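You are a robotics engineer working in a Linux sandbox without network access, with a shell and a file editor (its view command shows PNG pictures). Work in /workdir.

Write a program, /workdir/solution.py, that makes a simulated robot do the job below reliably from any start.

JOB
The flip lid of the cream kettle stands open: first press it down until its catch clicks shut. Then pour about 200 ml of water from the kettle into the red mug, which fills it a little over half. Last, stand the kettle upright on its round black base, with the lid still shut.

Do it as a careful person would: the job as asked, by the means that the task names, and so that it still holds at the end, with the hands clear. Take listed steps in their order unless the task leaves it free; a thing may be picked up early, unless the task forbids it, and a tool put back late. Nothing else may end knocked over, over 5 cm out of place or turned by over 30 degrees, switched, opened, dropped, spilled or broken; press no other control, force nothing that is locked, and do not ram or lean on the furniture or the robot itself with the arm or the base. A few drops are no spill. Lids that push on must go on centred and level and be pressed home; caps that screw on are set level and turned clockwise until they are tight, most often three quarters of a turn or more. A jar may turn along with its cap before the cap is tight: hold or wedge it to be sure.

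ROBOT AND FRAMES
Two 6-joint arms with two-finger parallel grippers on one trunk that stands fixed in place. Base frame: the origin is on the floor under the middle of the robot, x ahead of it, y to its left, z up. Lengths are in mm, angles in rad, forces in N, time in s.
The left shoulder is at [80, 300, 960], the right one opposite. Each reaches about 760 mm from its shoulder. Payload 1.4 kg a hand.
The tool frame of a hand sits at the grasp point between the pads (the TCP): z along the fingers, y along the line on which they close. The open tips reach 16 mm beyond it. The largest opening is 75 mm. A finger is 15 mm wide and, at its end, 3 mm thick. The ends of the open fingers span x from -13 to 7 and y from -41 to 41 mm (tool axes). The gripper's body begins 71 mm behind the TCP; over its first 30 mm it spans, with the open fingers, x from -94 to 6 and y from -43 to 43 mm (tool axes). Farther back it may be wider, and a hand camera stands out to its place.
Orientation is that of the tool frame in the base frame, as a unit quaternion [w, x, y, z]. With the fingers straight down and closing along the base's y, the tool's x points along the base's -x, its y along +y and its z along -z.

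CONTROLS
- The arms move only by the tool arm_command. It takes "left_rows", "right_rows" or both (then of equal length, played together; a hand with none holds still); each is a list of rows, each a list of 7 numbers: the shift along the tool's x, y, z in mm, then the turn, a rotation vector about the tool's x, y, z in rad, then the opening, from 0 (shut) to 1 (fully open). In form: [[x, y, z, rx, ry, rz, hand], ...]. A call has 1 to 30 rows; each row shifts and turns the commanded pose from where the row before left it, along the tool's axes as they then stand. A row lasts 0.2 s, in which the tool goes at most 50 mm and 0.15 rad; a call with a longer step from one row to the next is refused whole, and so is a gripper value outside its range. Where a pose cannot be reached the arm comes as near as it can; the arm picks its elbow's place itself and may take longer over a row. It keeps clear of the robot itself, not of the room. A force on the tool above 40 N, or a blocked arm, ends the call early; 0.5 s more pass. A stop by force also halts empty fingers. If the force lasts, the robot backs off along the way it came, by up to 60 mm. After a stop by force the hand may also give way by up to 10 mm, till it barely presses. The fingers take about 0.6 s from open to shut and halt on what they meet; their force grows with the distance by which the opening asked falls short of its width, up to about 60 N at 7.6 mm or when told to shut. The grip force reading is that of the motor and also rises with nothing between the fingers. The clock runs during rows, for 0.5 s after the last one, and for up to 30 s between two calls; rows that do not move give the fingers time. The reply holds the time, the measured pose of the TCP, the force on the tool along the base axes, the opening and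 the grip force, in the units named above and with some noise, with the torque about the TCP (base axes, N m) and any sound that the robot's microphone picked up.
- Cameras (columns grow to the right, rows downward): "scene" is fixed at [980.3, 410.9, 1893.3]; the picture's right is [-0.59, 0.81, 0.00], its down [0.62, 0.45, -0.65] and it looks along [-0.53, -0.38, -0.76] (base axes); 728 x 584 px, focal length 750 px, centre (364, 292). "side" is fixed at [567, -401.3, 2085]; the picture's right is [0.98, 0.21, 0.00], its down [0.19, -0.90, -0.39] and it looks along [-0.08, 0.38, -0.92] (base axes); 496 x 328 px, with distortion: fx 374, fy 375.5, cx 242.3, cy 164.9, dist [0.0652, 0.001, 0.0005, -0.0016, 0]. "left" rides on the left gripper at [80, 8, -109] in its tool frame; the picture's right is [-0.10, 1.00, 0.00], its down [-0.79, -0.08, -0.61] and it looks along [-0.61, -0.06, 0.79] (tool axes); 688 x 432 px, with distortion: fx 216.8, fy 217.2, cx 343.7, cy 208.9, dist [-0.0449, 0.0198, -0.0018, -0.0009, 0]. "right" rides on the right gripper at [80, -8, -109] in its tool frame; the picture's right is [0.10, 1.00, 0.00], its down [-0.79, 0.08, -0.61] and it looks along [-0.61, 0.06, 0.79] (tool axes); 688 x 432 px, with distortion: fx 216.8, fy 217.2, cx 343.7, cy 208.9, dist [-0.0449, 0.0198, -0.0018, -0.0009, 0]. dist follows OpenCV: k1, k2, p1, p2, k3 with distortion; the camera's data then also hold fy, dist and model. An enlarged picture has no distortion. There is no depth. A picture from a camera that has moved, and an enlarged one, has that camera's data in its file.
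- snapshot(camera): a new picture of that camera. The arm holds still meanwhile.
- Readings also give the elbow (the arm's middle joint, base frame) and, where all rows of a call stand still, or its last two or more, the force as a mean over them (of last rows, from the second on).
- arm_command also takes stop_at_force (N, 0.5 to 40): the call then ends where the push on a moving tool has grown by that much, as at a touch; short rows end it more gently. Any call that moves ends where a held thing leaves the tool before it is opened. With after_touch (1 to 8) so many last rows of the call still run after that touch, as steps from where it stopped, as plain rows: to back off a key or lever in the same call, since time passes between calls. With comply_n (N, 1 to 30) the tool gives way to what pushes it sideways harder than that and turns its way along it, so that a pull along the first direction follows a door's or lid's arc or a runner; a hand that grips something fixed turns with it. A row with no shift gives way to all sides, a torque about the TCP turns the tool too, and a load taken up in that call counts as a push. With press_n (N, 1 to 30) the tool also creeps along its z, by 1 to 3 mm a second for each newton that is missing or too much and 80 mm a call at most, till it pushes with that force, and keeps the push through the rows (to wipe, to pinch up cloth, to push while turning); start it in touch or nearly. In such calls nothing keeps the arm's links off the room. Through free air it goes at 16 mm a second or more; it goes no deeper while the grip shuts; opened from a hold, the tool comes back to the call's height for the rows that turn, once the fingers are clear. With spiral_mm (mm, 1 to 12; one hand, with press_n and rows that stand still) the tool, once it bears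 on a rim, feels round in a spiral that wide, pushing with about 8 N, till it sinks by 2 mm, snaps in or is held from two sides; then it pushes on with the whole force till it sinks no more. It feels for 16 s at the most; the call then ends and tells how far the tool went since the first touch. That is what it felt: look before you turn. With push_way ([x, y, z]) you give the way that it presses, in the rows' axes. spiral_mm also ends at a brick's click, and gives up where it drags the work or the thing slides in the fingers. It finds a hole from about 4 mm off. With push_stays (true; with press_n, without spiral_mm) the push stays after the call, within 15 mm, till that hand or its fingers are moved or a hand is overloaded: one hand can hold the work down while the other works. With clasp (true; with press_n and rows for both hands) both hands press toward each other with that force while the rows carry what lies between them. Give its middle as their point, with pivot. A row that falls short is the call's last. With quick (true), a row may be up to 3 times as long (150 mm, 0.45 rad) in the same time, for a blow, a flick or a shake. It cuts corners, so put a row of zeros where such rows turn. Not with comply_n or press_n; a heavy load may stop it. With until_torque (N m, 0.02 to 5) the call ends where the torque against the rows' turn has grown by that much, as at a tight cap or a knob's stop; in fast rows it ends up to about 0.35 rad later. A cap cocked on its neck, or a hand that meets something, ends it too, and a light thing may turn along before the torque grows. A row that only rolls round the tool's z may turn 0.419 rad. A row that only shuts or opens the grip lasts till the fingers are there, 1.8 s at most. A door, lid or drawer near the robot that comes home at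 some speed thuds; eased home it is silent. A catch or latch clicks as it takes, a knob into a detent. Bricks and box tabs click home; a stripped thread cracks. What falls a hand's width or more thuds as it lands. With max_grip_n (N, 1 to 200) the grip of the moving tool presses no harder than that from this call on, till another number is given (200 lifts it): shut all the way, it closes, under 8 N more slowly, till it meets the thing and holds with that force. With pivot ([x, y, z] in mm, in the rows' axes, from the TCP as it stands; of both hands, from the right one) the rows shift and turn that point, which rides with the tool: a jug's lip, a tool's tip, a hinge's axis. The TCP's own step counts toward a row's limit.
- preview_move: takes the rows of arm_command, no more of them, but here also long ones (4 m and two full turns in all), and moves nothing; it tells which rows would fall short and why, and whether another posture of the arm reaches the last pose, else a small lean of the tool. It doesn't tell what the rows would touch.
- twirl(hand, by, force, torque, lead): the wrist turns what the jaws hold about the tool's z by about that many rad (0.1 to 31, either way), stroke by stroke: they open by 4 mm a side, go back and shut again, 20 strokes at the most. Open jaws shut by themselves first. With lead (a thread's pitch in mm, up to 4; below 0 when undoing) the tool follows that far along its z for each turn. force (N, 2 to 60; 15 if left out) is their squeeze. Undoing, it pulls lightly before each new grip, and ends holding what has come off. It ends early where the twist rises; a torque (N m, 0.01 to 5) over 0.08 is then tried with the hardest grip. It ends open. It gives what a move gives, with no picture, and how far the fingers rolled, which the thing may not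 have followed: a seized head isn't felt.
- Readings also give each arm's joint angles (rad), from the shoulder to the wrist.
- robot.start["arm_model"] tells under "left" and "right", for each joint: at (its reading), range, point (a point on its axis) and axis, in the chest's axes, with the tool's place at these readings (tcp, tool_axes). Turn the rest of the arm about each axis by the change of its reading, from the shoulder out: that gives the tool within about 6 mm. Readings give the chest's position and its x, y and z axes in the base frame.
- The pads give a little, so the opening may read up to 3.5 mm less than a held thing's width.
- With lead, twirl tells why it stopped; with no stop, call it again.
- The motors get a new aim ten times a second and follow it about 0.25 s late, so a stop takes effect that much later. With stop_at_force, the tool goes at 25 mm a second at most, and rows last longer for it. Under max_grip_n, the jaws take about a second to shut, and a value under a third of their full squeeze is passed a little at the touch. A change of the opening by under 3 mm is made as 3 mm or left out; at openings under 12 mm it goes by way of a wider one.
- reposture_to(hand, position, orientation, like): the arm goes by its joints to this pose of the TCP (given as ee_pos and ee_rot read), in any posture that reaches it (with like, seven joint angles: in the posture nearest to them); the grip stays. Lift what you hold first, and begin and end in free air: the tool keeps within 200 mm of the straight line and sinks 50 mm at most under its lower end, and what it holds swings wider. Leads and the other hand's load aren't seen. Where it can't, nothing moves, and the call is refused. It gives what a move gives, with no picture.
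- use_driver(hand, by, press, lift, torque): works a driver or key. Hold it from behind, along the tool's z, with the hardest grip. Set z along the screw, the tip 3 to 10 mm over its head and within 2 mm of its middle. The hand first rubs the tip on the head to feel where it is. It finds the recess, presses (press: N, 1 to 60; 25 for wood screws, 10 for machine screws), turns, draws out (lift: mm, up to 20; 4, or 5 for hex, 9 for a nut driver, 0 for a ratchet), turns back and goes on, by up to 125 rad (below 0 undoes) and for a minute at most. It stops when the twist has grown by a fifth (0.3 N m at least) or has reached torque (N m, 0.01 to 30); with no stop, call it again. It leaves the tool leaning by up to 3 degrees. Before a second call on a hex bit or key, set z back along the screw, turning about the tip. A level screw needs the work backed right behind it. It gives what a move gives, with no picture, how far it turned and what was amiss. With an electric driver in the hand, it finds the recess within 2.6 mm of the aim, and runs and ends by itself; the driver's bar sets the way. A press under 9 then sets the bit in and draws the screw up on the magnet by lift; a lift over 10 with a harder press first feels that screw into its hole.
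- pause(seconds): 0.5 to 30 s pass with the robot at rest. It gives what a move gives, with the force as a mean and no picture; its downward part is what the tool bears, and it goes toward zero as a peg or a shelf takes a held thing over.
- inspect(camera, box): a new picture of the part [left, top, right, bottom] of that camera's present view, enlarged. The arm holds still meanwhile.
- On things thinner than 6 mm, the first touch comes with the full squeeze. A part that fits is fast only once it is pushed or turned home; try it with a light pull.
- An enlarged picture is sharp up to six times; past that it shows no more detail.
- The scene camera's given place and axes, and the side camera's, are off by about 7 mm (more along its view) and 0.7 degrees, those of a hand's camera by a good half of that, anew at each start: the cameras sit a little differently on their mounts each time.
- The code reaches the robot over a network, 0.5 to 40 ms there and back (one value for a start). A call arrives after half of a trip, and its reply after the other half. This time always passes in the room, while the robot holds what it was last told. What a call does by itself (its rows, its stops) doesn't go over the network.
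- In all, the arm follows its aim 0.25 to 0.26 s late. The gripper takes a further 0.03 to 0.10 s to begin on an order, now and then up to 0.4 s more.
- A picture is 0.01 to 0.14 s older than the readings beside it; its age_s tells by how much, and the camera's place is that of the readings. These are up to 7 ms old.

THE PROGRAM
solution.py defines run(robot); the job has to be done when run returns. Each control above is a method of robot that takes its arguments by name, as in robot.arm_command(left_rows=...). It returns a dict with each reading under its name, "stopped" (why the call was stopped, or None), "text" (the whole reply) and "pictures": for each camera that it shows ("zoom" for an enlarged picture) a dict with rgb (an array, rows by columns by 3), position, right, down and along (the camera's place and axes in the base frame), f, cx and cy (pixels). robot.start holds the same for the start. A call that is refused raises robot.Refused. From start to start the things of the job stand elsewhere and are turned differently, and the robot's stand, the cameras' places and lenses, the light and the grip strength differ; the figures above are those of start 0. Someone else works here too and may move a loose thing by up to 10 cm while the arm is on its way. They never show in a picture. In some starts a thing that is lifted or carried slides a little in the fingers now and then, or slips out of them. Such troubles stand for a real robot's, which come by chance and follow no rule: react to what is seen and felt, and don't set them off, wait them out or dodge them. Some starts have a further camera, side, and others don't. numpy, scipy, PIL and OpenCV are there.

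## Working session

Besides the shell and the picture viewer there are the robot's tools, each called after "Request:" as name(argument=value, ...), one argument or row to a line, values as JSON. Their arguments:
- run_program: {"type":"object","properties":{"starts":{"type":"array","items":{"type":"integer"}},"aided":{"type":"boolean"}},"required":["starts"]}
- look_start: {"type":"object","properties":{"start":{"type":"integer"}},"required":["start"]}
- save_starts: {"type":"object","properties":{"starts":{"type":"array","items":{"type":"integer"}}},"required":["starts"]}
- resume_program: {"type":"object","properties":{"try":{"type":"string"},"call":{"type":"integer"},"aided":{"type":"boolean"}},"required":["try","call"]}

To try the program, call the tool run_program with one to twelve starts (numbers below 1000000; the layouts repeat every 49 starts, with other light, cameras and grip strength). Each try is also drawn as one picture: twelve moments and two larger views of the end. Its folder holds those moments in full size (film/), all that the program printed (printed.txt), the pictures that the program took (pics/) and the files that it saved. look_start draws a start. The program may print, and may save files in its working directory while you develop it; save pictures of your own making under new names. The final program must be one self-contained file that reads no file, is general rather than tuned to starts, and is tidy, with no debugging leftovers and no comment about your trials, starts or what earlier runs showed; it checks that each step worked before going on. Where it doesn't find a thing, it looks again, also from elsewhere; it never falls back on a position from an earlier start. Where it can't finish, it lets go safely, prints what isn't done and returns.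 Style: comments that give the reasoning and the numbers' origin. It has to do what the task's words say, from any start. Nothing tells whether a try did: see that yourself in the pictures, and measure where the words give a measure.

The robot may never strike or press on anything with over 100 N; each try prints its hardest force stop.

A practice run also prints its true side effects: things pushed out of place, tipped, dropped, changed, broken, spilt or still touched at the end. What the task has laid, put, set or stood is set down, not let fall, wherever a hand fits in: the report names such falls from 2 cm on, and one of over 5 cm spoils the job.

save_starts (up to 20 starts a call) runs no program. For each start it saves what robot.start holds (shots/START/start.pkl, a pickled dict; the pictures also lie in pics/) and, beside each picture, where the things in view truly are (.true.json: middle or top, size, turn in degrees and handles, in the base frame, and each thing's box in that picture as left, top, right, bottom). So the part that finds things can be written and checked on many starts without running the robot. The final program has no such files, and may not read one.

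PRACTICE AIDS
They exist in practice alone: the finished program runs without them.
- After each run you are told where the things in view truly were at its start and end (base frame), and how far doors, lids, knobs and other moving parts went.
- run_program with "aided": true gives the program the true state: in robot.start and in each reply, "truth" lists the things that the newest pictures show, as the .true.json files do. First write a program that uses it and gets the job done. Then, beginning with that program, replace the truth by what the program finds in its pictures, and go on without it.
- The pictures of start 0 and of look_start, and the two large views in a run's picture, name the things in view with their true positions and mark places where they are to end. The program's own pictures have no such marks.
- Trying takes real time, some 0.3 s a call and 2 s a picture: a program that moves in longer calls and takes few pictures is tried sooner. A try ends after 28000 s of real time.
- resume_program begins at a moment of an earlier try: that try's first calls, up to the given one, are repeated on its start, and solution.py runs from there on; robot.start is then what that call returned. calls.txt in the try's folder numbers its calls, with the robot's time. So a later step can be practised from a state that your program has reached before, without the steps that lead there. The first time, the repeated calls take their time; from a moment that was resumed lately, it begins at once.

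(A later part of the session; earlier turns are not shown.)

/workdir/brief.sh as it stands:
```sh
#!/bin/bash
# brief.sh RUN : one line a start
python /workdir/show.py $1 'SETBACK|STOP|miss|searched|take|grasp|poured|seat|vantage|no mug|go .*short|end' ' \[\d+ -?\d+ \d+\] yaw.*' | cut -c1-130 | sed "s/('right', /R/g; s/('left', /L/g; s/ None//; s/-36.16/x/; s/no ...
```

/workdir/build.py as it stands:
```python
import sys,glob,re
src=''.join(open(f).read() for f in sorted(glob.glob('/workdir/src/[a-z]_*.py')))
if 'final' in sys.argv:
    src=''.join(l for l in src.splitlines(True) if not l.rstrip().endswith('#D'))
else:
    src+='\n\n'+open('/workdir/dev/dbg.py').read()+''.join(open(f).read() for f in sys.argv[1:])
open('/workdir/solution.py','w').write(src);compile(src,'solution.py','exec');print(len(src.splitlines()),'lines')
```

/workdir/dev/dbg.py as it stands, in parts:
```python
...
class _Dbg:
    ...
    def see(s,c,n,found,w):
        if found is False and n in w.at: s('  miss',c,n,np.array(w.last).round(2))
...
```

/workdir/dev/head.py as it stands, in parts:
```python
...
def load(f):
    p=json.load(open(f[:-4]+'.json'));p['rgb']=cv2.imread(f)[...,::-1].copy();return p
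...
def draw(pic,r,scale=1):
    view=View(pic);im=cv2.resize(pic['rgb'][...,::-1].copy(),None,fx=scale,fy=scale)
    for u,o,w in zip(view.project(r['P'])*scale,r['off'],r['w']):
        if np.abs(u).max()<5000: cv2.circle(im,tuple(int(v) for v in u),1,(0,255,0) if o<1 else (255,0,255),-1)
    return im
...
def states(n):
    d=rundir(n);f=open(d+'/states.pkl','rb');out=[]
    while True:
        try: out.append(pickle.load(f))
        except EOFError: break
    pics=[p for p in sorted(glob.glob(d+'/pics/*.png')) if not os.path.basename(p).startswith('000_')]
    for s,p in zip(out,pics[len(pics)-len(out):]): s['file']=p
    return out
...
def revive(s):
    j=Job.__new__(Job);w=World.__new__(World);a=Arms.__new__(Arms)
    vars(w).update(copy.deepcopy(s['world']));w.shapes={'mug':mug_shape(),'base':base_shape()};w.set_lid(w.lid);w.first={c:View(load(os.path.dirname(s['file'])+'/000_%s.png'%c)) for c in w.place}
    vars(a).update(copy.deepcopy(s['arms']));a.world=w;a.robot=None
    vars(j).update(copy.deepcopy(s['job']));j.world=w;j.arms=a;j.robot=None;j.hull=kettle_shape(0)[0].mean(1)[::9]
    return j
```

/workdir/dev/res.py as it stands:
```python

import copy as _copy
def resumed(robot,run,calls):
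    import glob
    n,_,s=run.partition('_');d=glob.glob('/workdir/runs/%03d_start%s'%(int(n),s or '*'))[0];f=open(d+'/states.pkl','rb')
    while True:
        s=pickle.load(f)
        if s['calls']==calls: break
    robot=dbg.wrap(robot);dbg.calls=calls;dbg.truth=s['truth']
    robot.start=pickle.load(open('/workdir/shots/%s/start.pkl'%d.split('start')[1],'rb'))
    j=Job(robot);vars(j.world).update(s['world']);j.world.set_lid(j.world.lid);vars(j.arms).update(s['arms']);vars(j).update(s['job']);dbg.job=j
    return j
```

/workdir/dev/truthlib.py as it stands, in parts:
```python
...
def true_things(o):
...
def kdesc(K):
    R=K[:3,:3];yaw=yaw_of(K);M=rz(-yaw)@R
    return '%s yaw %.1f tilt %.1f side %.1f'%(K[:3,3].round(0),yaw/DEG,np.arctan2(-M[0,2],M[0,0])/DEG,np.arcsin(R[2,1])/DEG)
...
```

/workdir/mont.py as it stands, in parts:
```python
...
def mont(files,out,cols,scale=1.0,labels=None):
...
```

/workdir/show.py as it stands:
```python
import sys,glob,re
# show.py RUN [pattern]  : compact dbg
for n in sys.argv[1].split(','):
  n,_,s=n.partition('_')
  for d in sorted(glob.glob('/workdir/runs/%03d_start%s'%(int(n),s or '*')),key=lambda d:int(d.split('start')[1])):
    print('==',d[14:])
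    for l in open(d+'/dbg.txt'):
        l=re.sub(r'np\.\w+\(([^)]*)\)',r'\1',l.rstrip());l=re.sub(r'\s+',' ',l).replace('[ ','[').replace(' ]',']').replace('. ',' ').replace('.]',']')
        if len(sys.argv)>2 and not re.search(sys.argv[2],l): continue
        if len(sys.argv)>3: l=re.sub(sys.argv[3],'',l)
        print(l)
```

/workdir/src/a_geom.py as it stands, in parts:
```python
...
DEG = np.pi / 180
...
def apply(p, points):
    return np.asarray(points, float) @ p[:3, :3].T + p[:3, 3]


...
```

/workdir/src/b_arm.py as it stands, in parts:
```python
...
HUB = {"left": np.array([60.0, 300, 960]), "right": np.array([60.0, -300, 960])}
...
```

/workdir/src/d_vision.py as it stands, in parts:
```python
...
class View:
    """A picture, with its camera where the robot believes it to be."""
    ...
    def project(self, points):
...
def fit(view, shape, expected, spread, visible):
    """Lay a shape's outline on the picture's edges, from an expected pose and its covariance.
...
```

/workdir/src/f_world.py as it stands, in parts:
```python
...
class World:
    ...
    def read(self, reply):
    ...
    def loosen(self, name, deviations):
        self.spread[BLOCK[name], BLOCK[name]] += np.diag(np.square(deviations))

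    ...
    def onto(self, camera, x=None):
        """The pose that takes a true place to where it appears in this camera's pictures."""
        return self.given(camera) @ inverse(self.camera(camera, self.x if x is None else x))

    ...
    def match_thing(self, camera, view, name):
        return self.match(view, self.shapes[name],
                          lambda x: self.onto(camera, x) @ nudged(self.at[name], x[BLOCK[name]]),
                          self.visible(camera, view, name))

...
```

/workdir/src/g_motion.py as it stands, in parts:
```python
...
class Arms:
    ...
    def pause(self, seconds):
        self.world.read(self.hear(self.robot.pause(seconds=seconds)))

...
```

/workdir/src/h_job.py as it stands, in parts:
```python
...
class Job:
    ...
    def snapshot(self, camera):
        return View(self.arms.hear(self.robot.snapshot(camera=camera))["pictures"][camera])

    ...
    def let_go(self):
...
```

```bash
cd /workdir && sed -i 's/SETBACK|STOP/SETBACK|slid|refit|sunk|STOP/' brief.sh && ./brief.sh 032 | cut -c1-900; grep -A100 poured runs/032_start8/dbg.txt | cut -c1-170
```

```text
== 032_start8|take R1) x R10, -25)|take R1) 0.80|w 20.5 slid -6|searched scene mug False|searched side mug False|searched left mug False|searched scene mug False|searched side mug False|searched left mug False|searched scene mug False|searched side mug False|searched left mug False|miss right kettle [134 0.37 1.7]|searched right kettle True [260 -430]|vantage 183 18|poured left 201 201|seat [452.5 544 -123.9]|take L1) x L-90, 50)|take L-1) 0.64|w 20.3 slid -5|seat [230.3 218.9 16.1]|miss left kettle [162 0.34 3.26]|searched left kettle True [719 100]|miss scene base [66 0.45 6.77]|refit True|seat [-0.8 10 -8.4]|seat [5.9 3.3 -6.2]|seat [-0.8 -7 -9.8]|seat [-1.9 -1.9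 -9.8]|end [-3.1 -2.1 -8.6]
== 032_start21|take R1) x R65, -80)|take R1) 1.00|w 20.2 slid -4|miss scene mug [68 0.46 0.65]|refit False|searched scene mug False|poured scene 202 202|seat [273.5 663.3 -117.5]|take L1) 1.00|w 20.4 slid -1|seat [15.9 182.4 16.5]|miss left kettle [127 0.25 1.92]|searched left kettle True [582 205]|seat [-6.5 2.1 -8.3]|seat [0.9 -2.9 1.1]|end [0.7 -2.9 1.3]
== 032_start23|take R1) x R35, -55)|take R1) 1.00|w 20.1 slid 1|vantage 68 18|miss scene base [53 0.49 0.08]|refit True|no mug left (126, 0.1746031746031746, 2.038569916106547)|no mug left (127, 0.1889763779527559, 1.032734085311347)|no mug left (127, 0.2047244094488189, 0.8300802611509955)|no mug left (127, 0.18110236220472442, 2.535985030619939)|poured left 0 0|vantage 59 18|poured left 194 194|seat [183.5 642.6 -113.1]|take L1) x L-45, -40)|take L1) 0.20|miss left kettle [215 0.46 9.22]|refit True|w 20.5 slid 9|take L1) 0.20|w 20.5 slid 11|take L1) 0.20|w 20.1 slid -2|seat [94 189.1 16.1]|seat [-0.7 2.8 2.8]|end [-0.4 2.7 1.6]
== 032_start24|take R1) x R70, -90)|take R1) 0.26|w 20.2 slid -2|vantage 101 18|poured left 201 201|seat [141.1 618 -120.8]|seat [6.1 2.3 -0.8]|seat [-1.4 -0.6 -0.6]|end [-2.5 -1 -0.1]
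== 032_start25|take R1) x L15, -95)|take R1) x L0, -70)|take R1) 1.00|w 20.7 slid 9|take R1) 1.00|w 20.7 slid -7|vantage 102 18|poured left 207 203|seat [170.1 697.4 -111.9]|miss right kettle [148 0.78 30.53]|searched right kettle True [616 60]|take L1) 0.82|w 20.1 slid -5|seat [-16.3 238.4 16.8]|seat [-3.8 0.2 2.6]|end [-3.8 1.1 1.5]
== 032_start26|take R1) x R-30, 105)|miss right kettle [301 0.47 3.16]|refit False|take R1) 0.20 R-25, 10)|take R1) 1.00|w 20.4 slid 2|poured scene 198 197|seat [211.7 629.6 -115.4]|seat [-2.5 -6.5 1.7]|seat [0.6 -5.1 0.1]|seat [0.9 2 1.1]|end [0.4 2 1.6]
== 032_start27|take R1) x R25, -50)|take R1) -0.12 R-15, -10)|take R1) 0.11|go right spread 0.3 short 0 [32 32]|w 20.5 slid -4|vantage 70 18|miss left kettle [210 0.46 2.34]|poured left 204 204|seat [117.6 610.3 -110.8]|miss right base [97 0.42 0.36]|refit True|take L1) x L-85, 65)|take L-1) 0.20|go left spread 0.6 short -0 [34 32]|w 20.5 slid -5|seat [135.6 180.5 16.9]|seat [1.8 4.7 3.6]|seat [3.3 0.7 2.6]|end [2.2 2.4 2.7]
== 032_start28|take R1) -0.14 R15, -35)|take R1) 0.80|w 20.3 slid -1|poured scene 198 198|seat [86.8 621.3 -105.9]|seat [-0.1 -2.7 1.1]|end [-0.5 -2.6 1.2]
== 032_start29|miss left mug [53 0.45 0.05]|take R1) -1.30 R-15, 40)|take R1) 0.80|w 20.3 slid -0|poured scene 198 198|seat [276.6 566.8 -121.3]|miss right mug [81 0.41 0.76]|refit False|take L1) 0.83|w 20.3 slid -3|seat [180.3 132.2 16.1]|seat [0.2 3.3 -1.2]|end [0.2 3.6 -0.1]
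== 032_start30|take R1) x R70, -100)|take R1) 1.00|w 20.5 slid -3|vantage 65 18|poured left 200 200|seat [382.7 593.4 -114.8]|take L1) 1.00|go left spread 0.6 short -0 [105 26]|miss left kettle [223 0.46 10.68]|refit True|miss scene kettle [278 0.77 32.79]|refit True|w 20.9 slid -6|seat [223.7 106.3 16.1]|miss left mug [69 0.88 33.37]|refit True|seat [-2.2 2.5 3.6]|end [-2.2 1.1 5.7]
183 162s poured left 201 201 [ 252. -440. 1070.] yaw -136.6 tilt 65.4 side 0.6 grip [ -0.4   7.7 -12.1   1.4  -2.2   2.1]
186 166s seat [ 452.5  544.  -123.9]
186 166s base {('left', 1): np.float64(1.0), ('left', -1): np.float64(1.0), ('right', 1): np.float64(-36.16), ('right', -1): np.float64(-36.16)}
186 166s set down 19 13 [0.8] [-36.16]
188 174s    dq [ 0.3 -0.7 -1.1  0.4  0.5  1.3] model [ 0.   3.1  1.9  0.4 -4.3 -7.1] q [  4.  38.  78.  -1.  65. -25.]
191 174s carried [477. -99. 935.] yaw -22.6 tilt -1.2 side -1.1 off [-3.4  1.4  4.8 -0.6  1.5 -2.7] grip [-2.4 10.7 -8.8  2.3 -2.6  4.1]
197 179s let go [479. -99. 931.] yaw -22.2 tilt -0.5 side -0.4
199 179s take ('left', 1) now -36.16 ('left', -90, 50)
203 188s approach ['kettle'] [479. -98. 930.] yaw -22.1 tilt -0.3 side -0.3
208 192s pinch w 22.7 [479. -98. 930.] yaw -22.0 tilt -0.3 side -0.3
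213 197s spun [ 473. -112.  930.] yaw 24.5 tilt -0.1 side -0.1
214 197s take ('left', -1) now 0.64 None
218 202s approach ['kettle'] [ 474. -112.  929.] yaw 24.4 tilt -0.1 side -0.1
230 209s grasp w 20.3 slid -5 [ 474. -113.  930.] yaw 24.2 tilt -0.2 side -0.1 grip [-1.  -3.  -3.3  0.3 -0.2 -0. ]
231 209s seat [230.3 218.9  16.1]
231 209s base {('left', 1): np.float64(1.0), ('left', -1): np.float64(1.0), ('right', 1): np.float64(-36.16), ('right', -1): np.float64(-36.16)}
233 217s    dq [ 0.1 -0.9 -1.4 -4.  -0.6 -0.4] model [ 0.   4.9  3.7 14.6  0.7  7.4] q [-10.  38.  71. -10.  19.   2.]
234 217s   miss left kettle [162.     0.34   3.26]
234 217s searched left kettle True [719. 100.]
235 217s   miss scene base [66.    0.45  6.77]
235 217s refit True
235 217s carried [715.  98. 954.] yaw 91.2 tilt -2.0 side -2.3 off [10.4 -8.1  8.4 -1.8 -2.5 -8.9] grip [-2.1 14.8 34.1 -3.9 -0.4  7.2]
235 217s seat [-0.8 10.  -8.4]
238 225s hop [708. 105. 952.] yaw 89.0 tilt -0.7 side 0.3 off [ -5.4 -10.1   6.2  -0.7   0.3  -2.2] grip [-3.6 16.8 34.  -4.3 -0.5  7.4]
238 225s seat [ 5.9  3.3 -6.2]
241 231s hop [715. 115. 956.] yaw 87.2 tilt 1.4 side -1.1 off [-2.7 -2.3  9.8  1.4 -1.1 -1.7] grip [-3.2 17.1 34.1 -4.1 -0.2  7.5]
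241 231s seat [-0.8 -7.  -9.8]
244 237s hop [716. 110. 956.] yaw 86.1 tilt 0.3 side -1.0 off [-0.8 -2.5  9.8  0.2 -1.  -1.2] grip [-4.4 17.7 34.5 -4.1 -0.3  7.6]
244 237s seat [-1.9 -1.9 -9.8]
249 241s let go [718. 110. 955.] yaw 86.2 tilt 1.1 side -1.6
252 247s end [-3.1 -2.1 -8.6] [718. 110. 955.] yaw 86.2 tilt 1.0 side -1.5
253 247s lid edges 45 3
```

```bash
cd /workdir && cat > t.py <<'E'
exec(open('dev/head.py').read())
S=states('32_8')
ims=[];lab=[]
for s in [s for s in S if s['calls']>=230]:
    pic=load(s['file']);view=View(pic);cam=s['camera']
    j=revive(s);w=j.world
    sc=1 if cam in HUB else 3
    o=[]
    im=cv2.resize(pic['rgb'][...,::-1].copy(),None,fx=sc,fy=sc,interpolation=cv2.INTER_CUBIC)
    for n in ('kettle','base'):
        shown,q,sur,state=w.match_thing(cam,view,n);o.append('%s %d %.2f %.1f'%(n,shown.sum(),q,sur))
        if shown.sum()>=10:
          for u,off in zip(view.project(fit.last['P'])*sc,fit.last['off']):
            if np.abs(u).max()<5000: cv2.circle(im,tuple(int(v) for v in u),1,((0,255,0) if n=='kettle' else (255,255,0)) if off<1 else (255,0,255),-1)
    print(s['calls'],cam,o,w.at['base'][:3,3].round(1),w.at['kettle'][:3,3].round(1))
    if cam not in HUB:
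        u=(view.project(apply(w.onto(cam)@w.at['base'],[0,0,90]))*sc).astype(int);im=np.pad(im,((300,300),(300,300),(0,0)))[u[1]+84:u[1]+516,u[0]+50:u[0]+550]
    if s['calls'] in(230,234,235,244,247,248,251,252,249) : ims.append(im);lab.append('%d %s'%(s['calls'],cam))
mont(ims,'v/a.png',3,0.85,lab)
E
python t.py
```

```text
230 scene ['kettle 278 0.73 0.1', 'base 51 0.59 0.2'] [704.4 106.3 932.7] [ 474.2 -112.6  929.9]
233 left ['kettle 162 0.34 3.3', 'base 0 0.00 0.0'] [704.5 106.3 932.6] [720.6 100.1 988.9]
234 scene ['kettle 278 0.65 4.2', 'base 68 0.47 6.8'] [704.5 106.3 932.6] [718.9 100.5 952.6]
236 left ['kettle 148 0.89 2.7', 'base 0 0.00 0.0'] [714.1 108.1 930. ] [707.1 105.7 952.5]
237 scene ['kettle 279 0.71 1.1', 'base 72 0.90 0.2'] [714.1 108.1 930. ] [707.9 107.1 952.8]
239 left ['kettle 149 0.91 1.1', 'base 0 0.00 0.0'] [714.  108.3 930. ] [714.5 116.  957.1]
240 scene ['kettle 276 0.73 0.7', 'base 71 0.93 0.3'] [714.  108.3 930. ] [714.7 116.3 956.4]
242 left ['kettle 149 0.91 1.3', 'base 0 0.00 0.0'] [714.  108.3 930. ] [714.5 110.  954.9]
243 scene ['kettle 273 0.75 1.6', 'base 72 0.97 0.4'] [714.  108.3 930. ] [715.1 111.  954.7]
247 scene ['kettle 312 0.77 0.4', 'base 72 0.90 0.2'] [714.3 108.3 929.9] [716.2 110.2 955.8]
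248 left ['kettle 233 0.85 9.2', 'base 0 0.00 0.0'] [714.3 108.3 929.9] [716.7 110.1 954.8]
251 scene ['kettle 310 0.77 0.7', 'base 73 0.89 0.2'] [714.5 108.1 929.9] [717.5 110.1 954.7]
252 scene ['kettle 311 0.77 0.5', 'base 72 0.90 0.2'] [714.5 108.1 929.9] [717.6 110.2 954.6]
```

View /workdir/v/a.png

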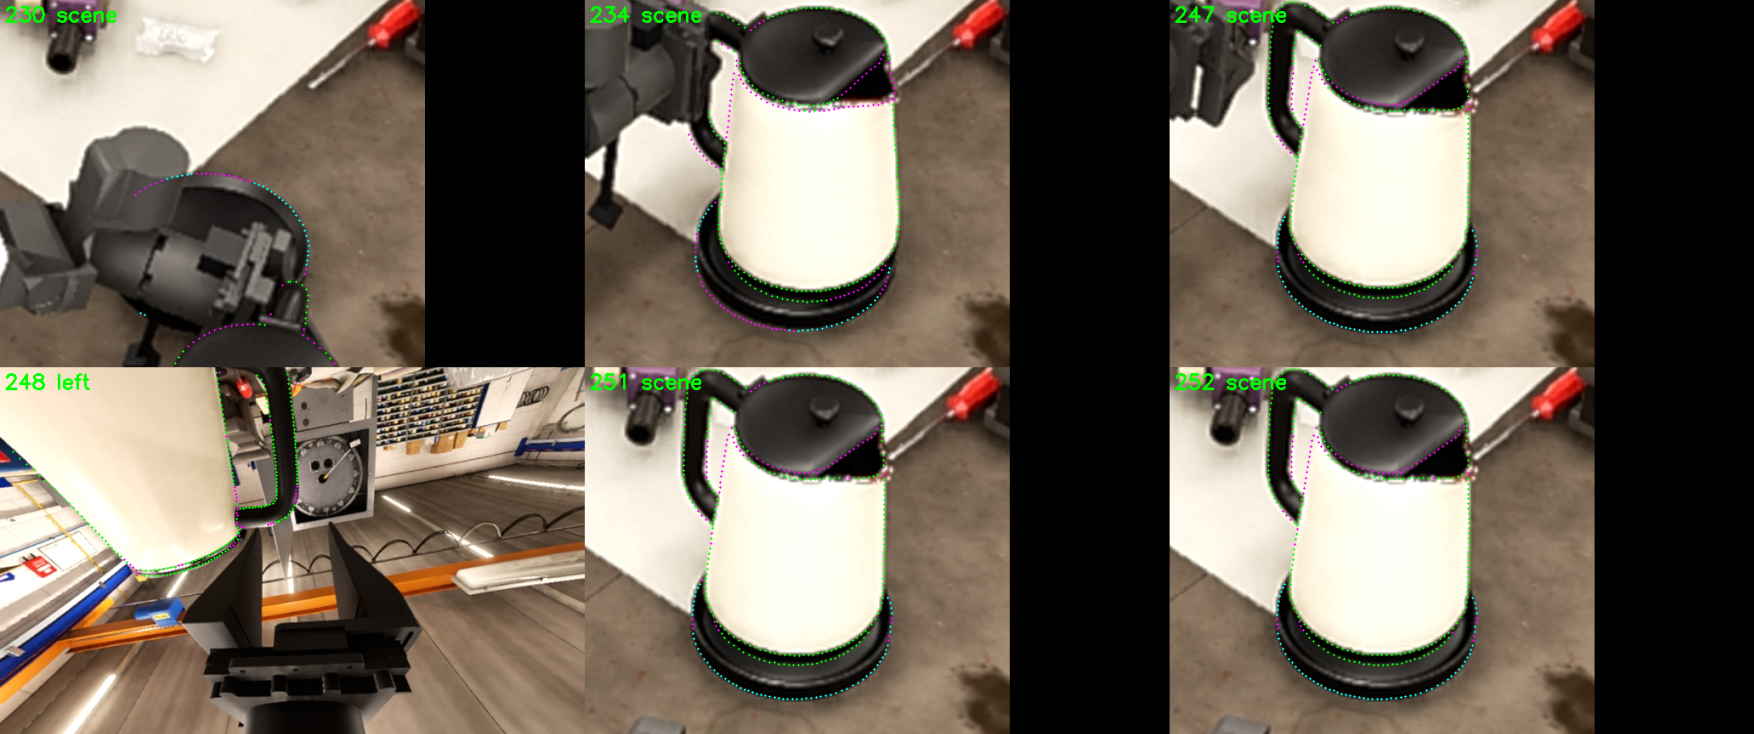

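```bash
cd /workdir && cat > dev/x.py <<'E'

def run(robot):
    exec(open('/workdir/dev/truthlib.py').read(),globals())
    def show(tag):
        o=robot.snapshot(camera='scene');T=true_things(o)
        print(tag,kdesc(T['kettle']),T['base'][:3,3].round(1),[ (t['centre'],t['size']) for t in o['truth'] if t['name']=='kettle base'])
        import pickle;pickle.dump((T,{k:v for k,v in o.items() if k!='pictures'}),open('T%s.pkl'%tag,'wb'))
    show('held')
    robot.snapshot(camera='side')
    robot.inspect(camera='scene',box=[280,60,440,220])
    j=resumed(robot,'32_8',243)
    j.world.read(robot.pause(seconds=0.5))
    j.let_go()
    show('free')
    robot.snapshot(camera='side')
    robot.inspect(camera='scene',box=[280,60,440,220])
E
python build.py dev/res.py dev/x.py
```

```text
1744 lines
```

Request:
resume_program(
  try="032_start8",
  call=244,
  aided=true,
)

```text
start 8: the program ran to its end; ended at 242 s after 12 calls; force stops 0; side effects: none; picture: runs/033_start8/film.png
truly, at the start (base frame, mm): kettle lid middle [523.0, -109.0, 1186.0], turned to 81.8 degrees (shut 0.0, open 82.0); kettle middle [501.0, -109.0, 1028.0], turned -1.0 degrees; mug middle [403.0, -272.0, 977.0], turned 87.0 degrees; kettle base middle [693.0, 108.0, 942.0], turned -151.0 degrees; battery pack middle [542.0, 544.0, 966.0], turned 138.0 degrees; cordless drill pack right latch middle [575.0, 521.0, 1000.0], turned to -0.0 degrees (shut 0.0, open 8.0); kettle switch middle [524.0, -206.0, 952.0], turned to 0.0 degrees (shut 0.0, open 14.0); assembly bench third drawer middle [556.0, 150.0, 762.0], slid to 0.0 (shut 0.0, open 379.0); assembly bench fourth drawer middle [556.0, -450.0, 762.0], slid to 0.0 (shut 0.0, open 379.0); bench sponge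 middle [650.0, -500.0, 945.0]
truly, at the end (base frame, mm): kettle lid middle [705.0, 115.0, 1149.0], turned to -0.0 degrees (shut 0.0, open 82.0); kettle middle [711.0, 146.0, 1050.0], turned 88.0 degrees; mug middle [403.0, -272.0, 977.0], turned 87.0 degrees; kettle base middle [701.0, 108.0, 942.0], turned -150.0 degrees; kettle switch middle [811.0, 169.0, 979.0], turned to 0.0 degrees (shut 0.0, open 14.0); impact driver spindle middle [795.0, 378.0, 969.0], turned to -0.0 degrees (shut 0.0, open 360.0); cordless drill pack right latch middle [575.0, 521.0, 1000.0], turned to -0.0 degrees (shut 0.0, open 8.0); impact driver trigger middle [819.0, 452.0, 969.0], slid to -0.0 (shut 0.0, open 8.0); small bag of steel balls middle [910.0, 328.0, 942.0]; battery pack middle [542.0, 544.0, 966.0], turned 138.0 degrees; impact driver middle [837.0, 484.0, 969.0], turned -146.0 degrees; assembly bench third drawer middle [556.0, 150.0, 762.0], slid to 0.0 (shut 0.0, open 379.0); battery pack middle [754.0, 579.0, 970.0], turned -146.0 degrees; impact driver pack left latch middle [791.0, 596.0, 1003.0], turned to -0.0 degrees (shut 0.0, open 8.0); cordless drill middle [637.0, 627.0, 968.0], turned 138.0 degrees
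truly, parts that move: kettle lid turns from 0 (shut) to 82 (open) degrees: 81.8 at the start, -0 to 81.8 on the way, -0 at the end; cordless drill pack right latch turns from 0 (shut) to 8 (open) degrees: -0 at the start, -0 to -0 on the way, -0 at the end; kettle switch turns from 0 (shut) to 14 (open) degrees: 0 at the start, 0 to 0 on the way, 0 at the end; assembly bench third drawer slides from 0 (shut) to 379 (open) mm: 0 at the start, 0 to 0 on the way, 0 at the end; assembly bench fourth drawer slides from 0 (shut) to 379 (open) mm: 0 at the start, 0 to 0 on the way, 0 at the end; drilling jig clamp turns from 0 (shut) to 90 (open) degrees: -0 at the start, -0 to -0 on the way, -0 at the end; fuse tester test button slides from 0 (shut) to 5 (open) mm: -0 at the start, -0 to -0 on the way, -0 at the end; drilling jig wing screw turns from 0 (shut) to 1440 (open) degrees: 0 at the start, 0 to 0 on the way, 0 at the end
held [714. 118. 952.] yaw 87.7 tilt 1.5 side -2.3 [701. 109. 930.] [([701.0, 109.0, 943.0], [179.0, 179.0, 23.0])]
free [714. 118. 951.] yaw 87.7 tilt 2.1 side -2.3 [701. 108. 930.] [([701.0, 108.0, 942.0], [179.0, 179.0, 23.0])]
```

```bash
cd /workdir && ls runs/033_start8/pics/*.png; cat > t.py <<'E'
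exec(open('dev/head.py').read())
s=[s for s in states('32_8') if s['calls']==243][0]
P=sorted(glob.glob('runs/033_start8/pics/*.png'))
T=pickle.load(open('runs/033_start8/Theld.pkl','rb'))[0]
print('true',kdesc(T['kettle']),(T['kettle']-T['base'])[:3,3].round(1))
def rel(w): return kdesc(w.at['kettle'])+' rel %s'%(w.at['kettle']-w.at['base'])[:3,3].round(1)
pics={'scene':[p for p in P if 'scene' in p][-3],'side':[p for p in P if 'side' in p][-2],'zoom':[p for p in P if 'zoom' in p][0]}
print(pics)
ims=[]
for seq in (['scene'],['zoom'],['scene','side'],['zoom','side']):
  for loose in (0,1):
    j=revive(s);w=j.world
    if loose: w.loosen('kettle',[8,8,5,3*DEG,3*DEG,3*DEG]);w.loosen('base',[5,5,0,0,0,0])
    o=[]
    for k in seq:
        pic=load(pics[k]);v=View(pic);c='scene' if k=='zoom' else k
        for n in ('kettle','base'):
            r=w.see(c,v,n);o.append('%s %d %.2f %.1f'%(r,*w.last))
            if k=='zoom' and len(seq)==1 and loose: ims.append(draw(pic,fit.last))
    print(seq,loose,rel(w),o)
mont(ims,'v/a.png',2)
E
python t.py
```

```text
runs/033_start8/pics/273_scene.png
runs/033_start8/pics/274_scene.png
runs/033_start8/pics/275_side.png
runs/033_start8/pics/276_zoom.png
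runs/033_start8/pics/281_scene.png
runs/033_start8/pics/282_left.png
runs/033_start8/pics/283_scene.png
runs/033_start8/pics/284_side.png
runs/033_start8/pics/285_zoom.png
true [714. 118. 952.] yaw 87.7 tilt 1.5 side -2.3 [12.8  8.8 21.6]
{'scene': 'runs/033_start8/pics/274_scene.png', 'side': 'runs/033_start8/pics/275_side.png', 'zoom': 'runs/033_start8/pics/276_zoom.png'}
['scene'] 0 [716. 110. 956.] yaw 86.0 tilt 0.3 side -1.0 rel [ 1.9  1.9 25.9] ['True 272 0.74 1.5', 'True 72 0.96 0.4']
['scene'] 1 [718. 111. 954.] yaw 85.2 tilt -0.2 side -1.2 rel [ 3.   2.  24.1] ['True 275 0.76 0.4', 'True 72 0.93 0.2']
['zoom'] 0 [720. 113. 956.] yaw 86.9 tilt 1.7 side -2.3 rel [ 5.8  5.3 26.4] ['True 265 0.74 12.5', 'None 34 0.88 1.9']
['zoom'] 1 [720. 113. 954.] yaw 86.6 tilt 0.7 side -1.4 rel [ 6.1  5.2 23.6] ['True 264 0.74 0.6', 'None 33 0.82 0.1']
['scene', 'side'] 0 [722. 114. 950.] yaw 86.7 tilt 0.6 side -1.3 rel [ 8.4  6.3 19.5] ['True 272 0.74 1.5', 'True 72 0.96 0.4', 'True 201 0.86 8.0', 'True 80 0.80 0.4']
['scene', 'side'] 1 [723. 115. 948.] yaw 86.3 tilt 0.4 side -1.6 rel [ 8.9  4.9 18.6] ['True 275 0.76 0.4', 'True 72 0.93 0.2', 'True 205 0.82 8.9', 'True 79 0.91 3.5']
['zoom', 'side'] 0 [723. 115. 953.] yaw 87.0 tilt 1.6 side -2.2 rel [ 9.6  7.4 22.4] ['True 265 0.74 12.5', 'None 34 0.88 1.9', 'True 205 0.85 5.4', 'True 79 0.80 0.2']
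['zoom', 'side'] 1 [723. 115. 951.] yaw 86.7 tilt 0.8 side -1.6 rel [11.   8.8 20.5] ['True 264 0.74 0.6', 'None 33 0.82 0.1', 'True 203 0.85 3.5', 'True 80 0.72 0.3']
```

View /workdir/v/a.png

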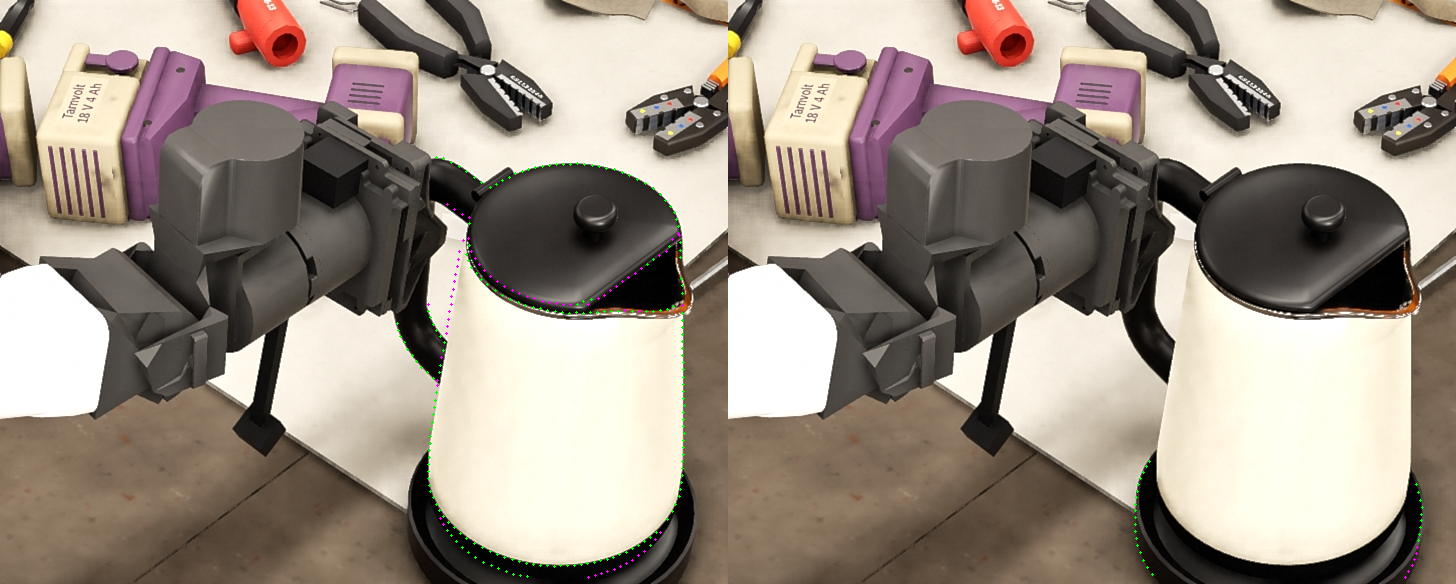

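```bash
cd /workdir && cut -c1-170 runs/032_start23/dbg.txt | grep -v "pour [0-9]" | sed -n 11,70p; cat > t.py <<'E'
exec(open('dev/head.py').read())
S=states('32_23')
k=[i for i,s in enumerate(S) if s['kind']=='inspect'][0]
ims=[]
for s in S[k-2:k+1]+[s for s in S[k+5:] if s['kind']=='inspect'][:1]:
    pic=load(s['file']);view=View(pic);cam=s['camera']
    j=revive(s);w=j.world
    shown,q,sur,state=w.match_thing(cam,view,'mug');print(s['calls'],cam,shown.sum(),q,sur,w.at['mug'][:3,3],view.eye,pic.get('age_s'))
    ims.append(draw(pic,fit.last))
mont(ims,'v/a.png',2)
E
python t.py
```

```text
33 45s take ('right', 1) now 1.00 None
36 51s approach ['kettle'] [591. -53. 929.] yaw -57.5 tilt -0.1 side 0.1
50 59s grasp w 20.1 slid 1 [592. -55. 930.] yaw -57.6 tilt -0.1 side 0.0 grip [-1.4  4.7  3.7  0.6 -0.9  0.3]
53 67s    dq [0.  4.5 2.4 8.4 2.1 1.7] model [0.  3.2 3.1 7.3 2.4 1.4] q [  0.   3.  89.  14. -68. -58.]
56 67s carried [ 386. -463. 1080.] yaw -149.2 tilt 65.3 side 0.0 off [ 4.4  1.9 -4.9 -0.2  0.3 -1.2] grip [-2.1  6.6  3.9  1.  -1.2  1.2]
56 67s vantage 68 18
58 72s   miss scene base [53.    0.49  0.08]
58 72s refit True
61 72s no mug left (np.int64(126), np.float64(0.1746031746031746), np.float64(2.038569916106547))
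64 75s no mug left (np.int64(127), np.float64(0.1889763779527559), np.float64(1.032734085311347))
66 76s no mug left (np.int64(127), np.float64(0.2047244094488189), np.float64(0.8300802611509955))
68 77s no mug left (np.int64(127), np.float64(0.18110236220472442), np.float64(2.535985030619939))
71 77s poured left 0 0 [ 384. -464. 1059.] yaw -148.5 tilt 65.5 side 0.1 grip [-1.9  7.3  4.4  1.2 -1.4  1.5]
76 85s    dq [-0.2  3.3  2.5  7.8  2.8  1.4] model [0.  3.2 3.1 7.3 2.6 1.2] q [  1.   2.  87.  18. -69. -56.]
79 85s carried [ 376. -460. 1086.] yaw -150.2 tilt 64.9 side -0.1 off [-0.8 -1.7  1.5  0.1 -0.  -0.2] grip [-2.   7.4  4.8  1.3 -1.6  1.6]
79 85s vantage 59 18
189 148s poured left 194 194 [ 385. -455. 1059.] yaw -150.5 tilt 65.2 side 0.3 grip [-2.1  7.7  4.8  1.5 -1.8  1.8]
192 153s seat [ 183.5  642.6 -113.1]
192 153s base {('left', 1): np.float64(1.0), ('left', -1): np.float64(1.0), ('right', 1): np.float64(0.69), ('right', -1): np.float64(0.68)}
192 153s set down 47 329 [1.] [-36.16]
194 161s    dq [-0.2 -0.3 -0.8  1.3  0.4  0.2] model [ 0.   3.5  3.1 10.7 -1.9 -7.1] q [ 20.  11. 117. -25.  11.  -6.]
196 161s carried [459.   1. 934.] yaw -60.5 tilt -0.2 side -0.8 off [-0.9  0.5  4.3 -0.3  0.8 -0.5] grip [-3.6  8.7  8.2  2.1 -2.1  2.7]
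201 165s let go [463.   1. 928.] yaw -58.0 tilt 0.1 side -0.2
202 165s take ('left', 1) now -36.16 ('left', -45, -40)
206 172s approach ['kettle'] [463.  -0. 929.] yaw -58.0 tilt 0.4 side 0.1
215 179s pinch w 21.4 [462.  -0. 930.] yaw -57.8 tilt 0.4 side 0.2
220 184s spun [473.   6. 929.] yaw -93.9 tilt 0.1 side 0.2
221 184s take ('left', 1) now 0.20 None
224 189s   miss left kettle [215.     0.46   9.22]
224 189s refit True
224 189s approach ['kettle', 'mug'] [460.   6. 929.] yaw -92.1 tilt 0.1 side 0.1
240 199s grasp w 20.5 slid 9 [469.   6. 930.] yaw -93.1 tilt 0.0 side -0.1 grip [-4.   0.8  7.9  0.4 -1.2  0.4]
245 202s let go [470.   7. 930.] yaw -92.6 tilt -0.4 side 0.1
246 202s take ('left', 1) now 0.20 None
249 205s approach ['kettle', 'mug'] [470.   7. 930.] yaw -92.7 tilt -0.4 side 0.1
266 215s grasp w 20.5 slid 11 [469.   5. 930.] yaw -91.3 tilt -0.1 side -0.1 grip [-4.4  0.   9.5  0.6 -1.  -0.4]
271 218s let go [469.   5. 930.] yaw -90.9 tilt -0.4 side 0.0
272 218s take ('left', 1) now 0.20 None
275 221s approach ['kettle', 'mug'] [469.   5. 930.] yaw -90.9 tilt -0.5 side -0.0
290 230s grasp w 20.1 slid -2 [469.   3. 930.] yaw -90.2 tilt -0.1 side -0.0 grip [-4.   1.9 -1.1  0.1 -0.9 -0.1]
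291 230s seat [ 94.  189.1  16.1]
291 230s base {('left', 1): np.float64(1.0), ('left', -1): np.float64(1.0), ('right', 1): np.float64(0.72), ('right', -1): np.float64(0.71)}
293 239s    dq [-0.1 -0.5  0.1  0.3 -0.1  0.6] model [ 0.   3.4  2.8  7.7 -1.6 -8. ] q [-35.  19. 100. -21.  33. -10.]
296 239s carried [563. 189. 943.] yaw -90.1 tilt -0.2 side -1.1 off [ 0.3 -2.8 -2.8  0.2  1.1 -0.1] grip [-3.4  0.7 -1.3  0.7 -0.9 -0.4]
296 239s seat [-0.7  2.8  2.8]
302 243s let go [562. 189. 945.] yaw -87.9 tilt -0.7 side -0.3
305 248s end [-0.4  2.7  1.6] [562. 189. 944.] yaw -88.0 tilt -0.5 side -0.4
306 248s lid edges 50 3
58 side 87 0.9425287356321839 0.8764711910893397 [ 564.91 -350.42  930.81] [ 278.4  -29.9 2109.9] 0.108
59 left 128 0.8203125 23.55148257861217 [ 564.8  -350.44  930.83] [ 532.2  -43.6 1329. ] 0.088
60 left 126 0.1746031746031746 2.038569916106547 [ 564.46 -350.41  931.05] [ 532.2  -43.6 1329. ] 0.081
83 left 123 0.8048780487804879 6.4889613137061835 [ 564.37 -349.95  930.9 ] [ 521.1  -37.7 1344. ] 0.08
```

View /workdir/v/a.png

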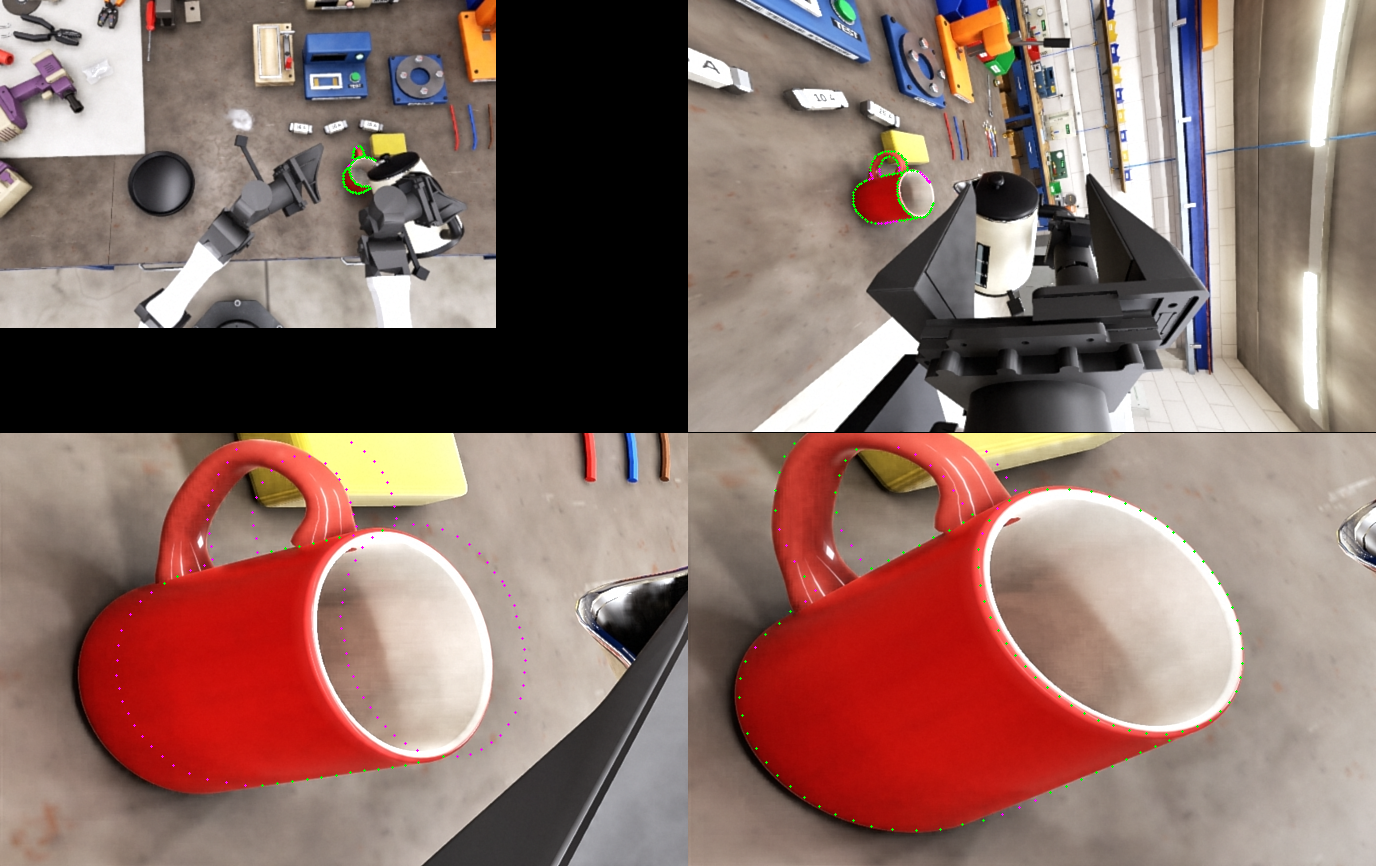

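```bash
cd /workdir && ls && wc -l src/*
```

```text
brief.sh
build.py
dev
mont.py
pics
runs
shots
show.py
solution.py
src
start0
summ.py
t.py
v
   93 src/a_geom.py
  117 src/b_arm.py
   95 src/c_shapes.py
  217 src/d_vision.py
   31 src/e_room.py
  255 src/f_world.py
  133 src/g_motion.py
  731 src/h_job.py
 1672 total
```

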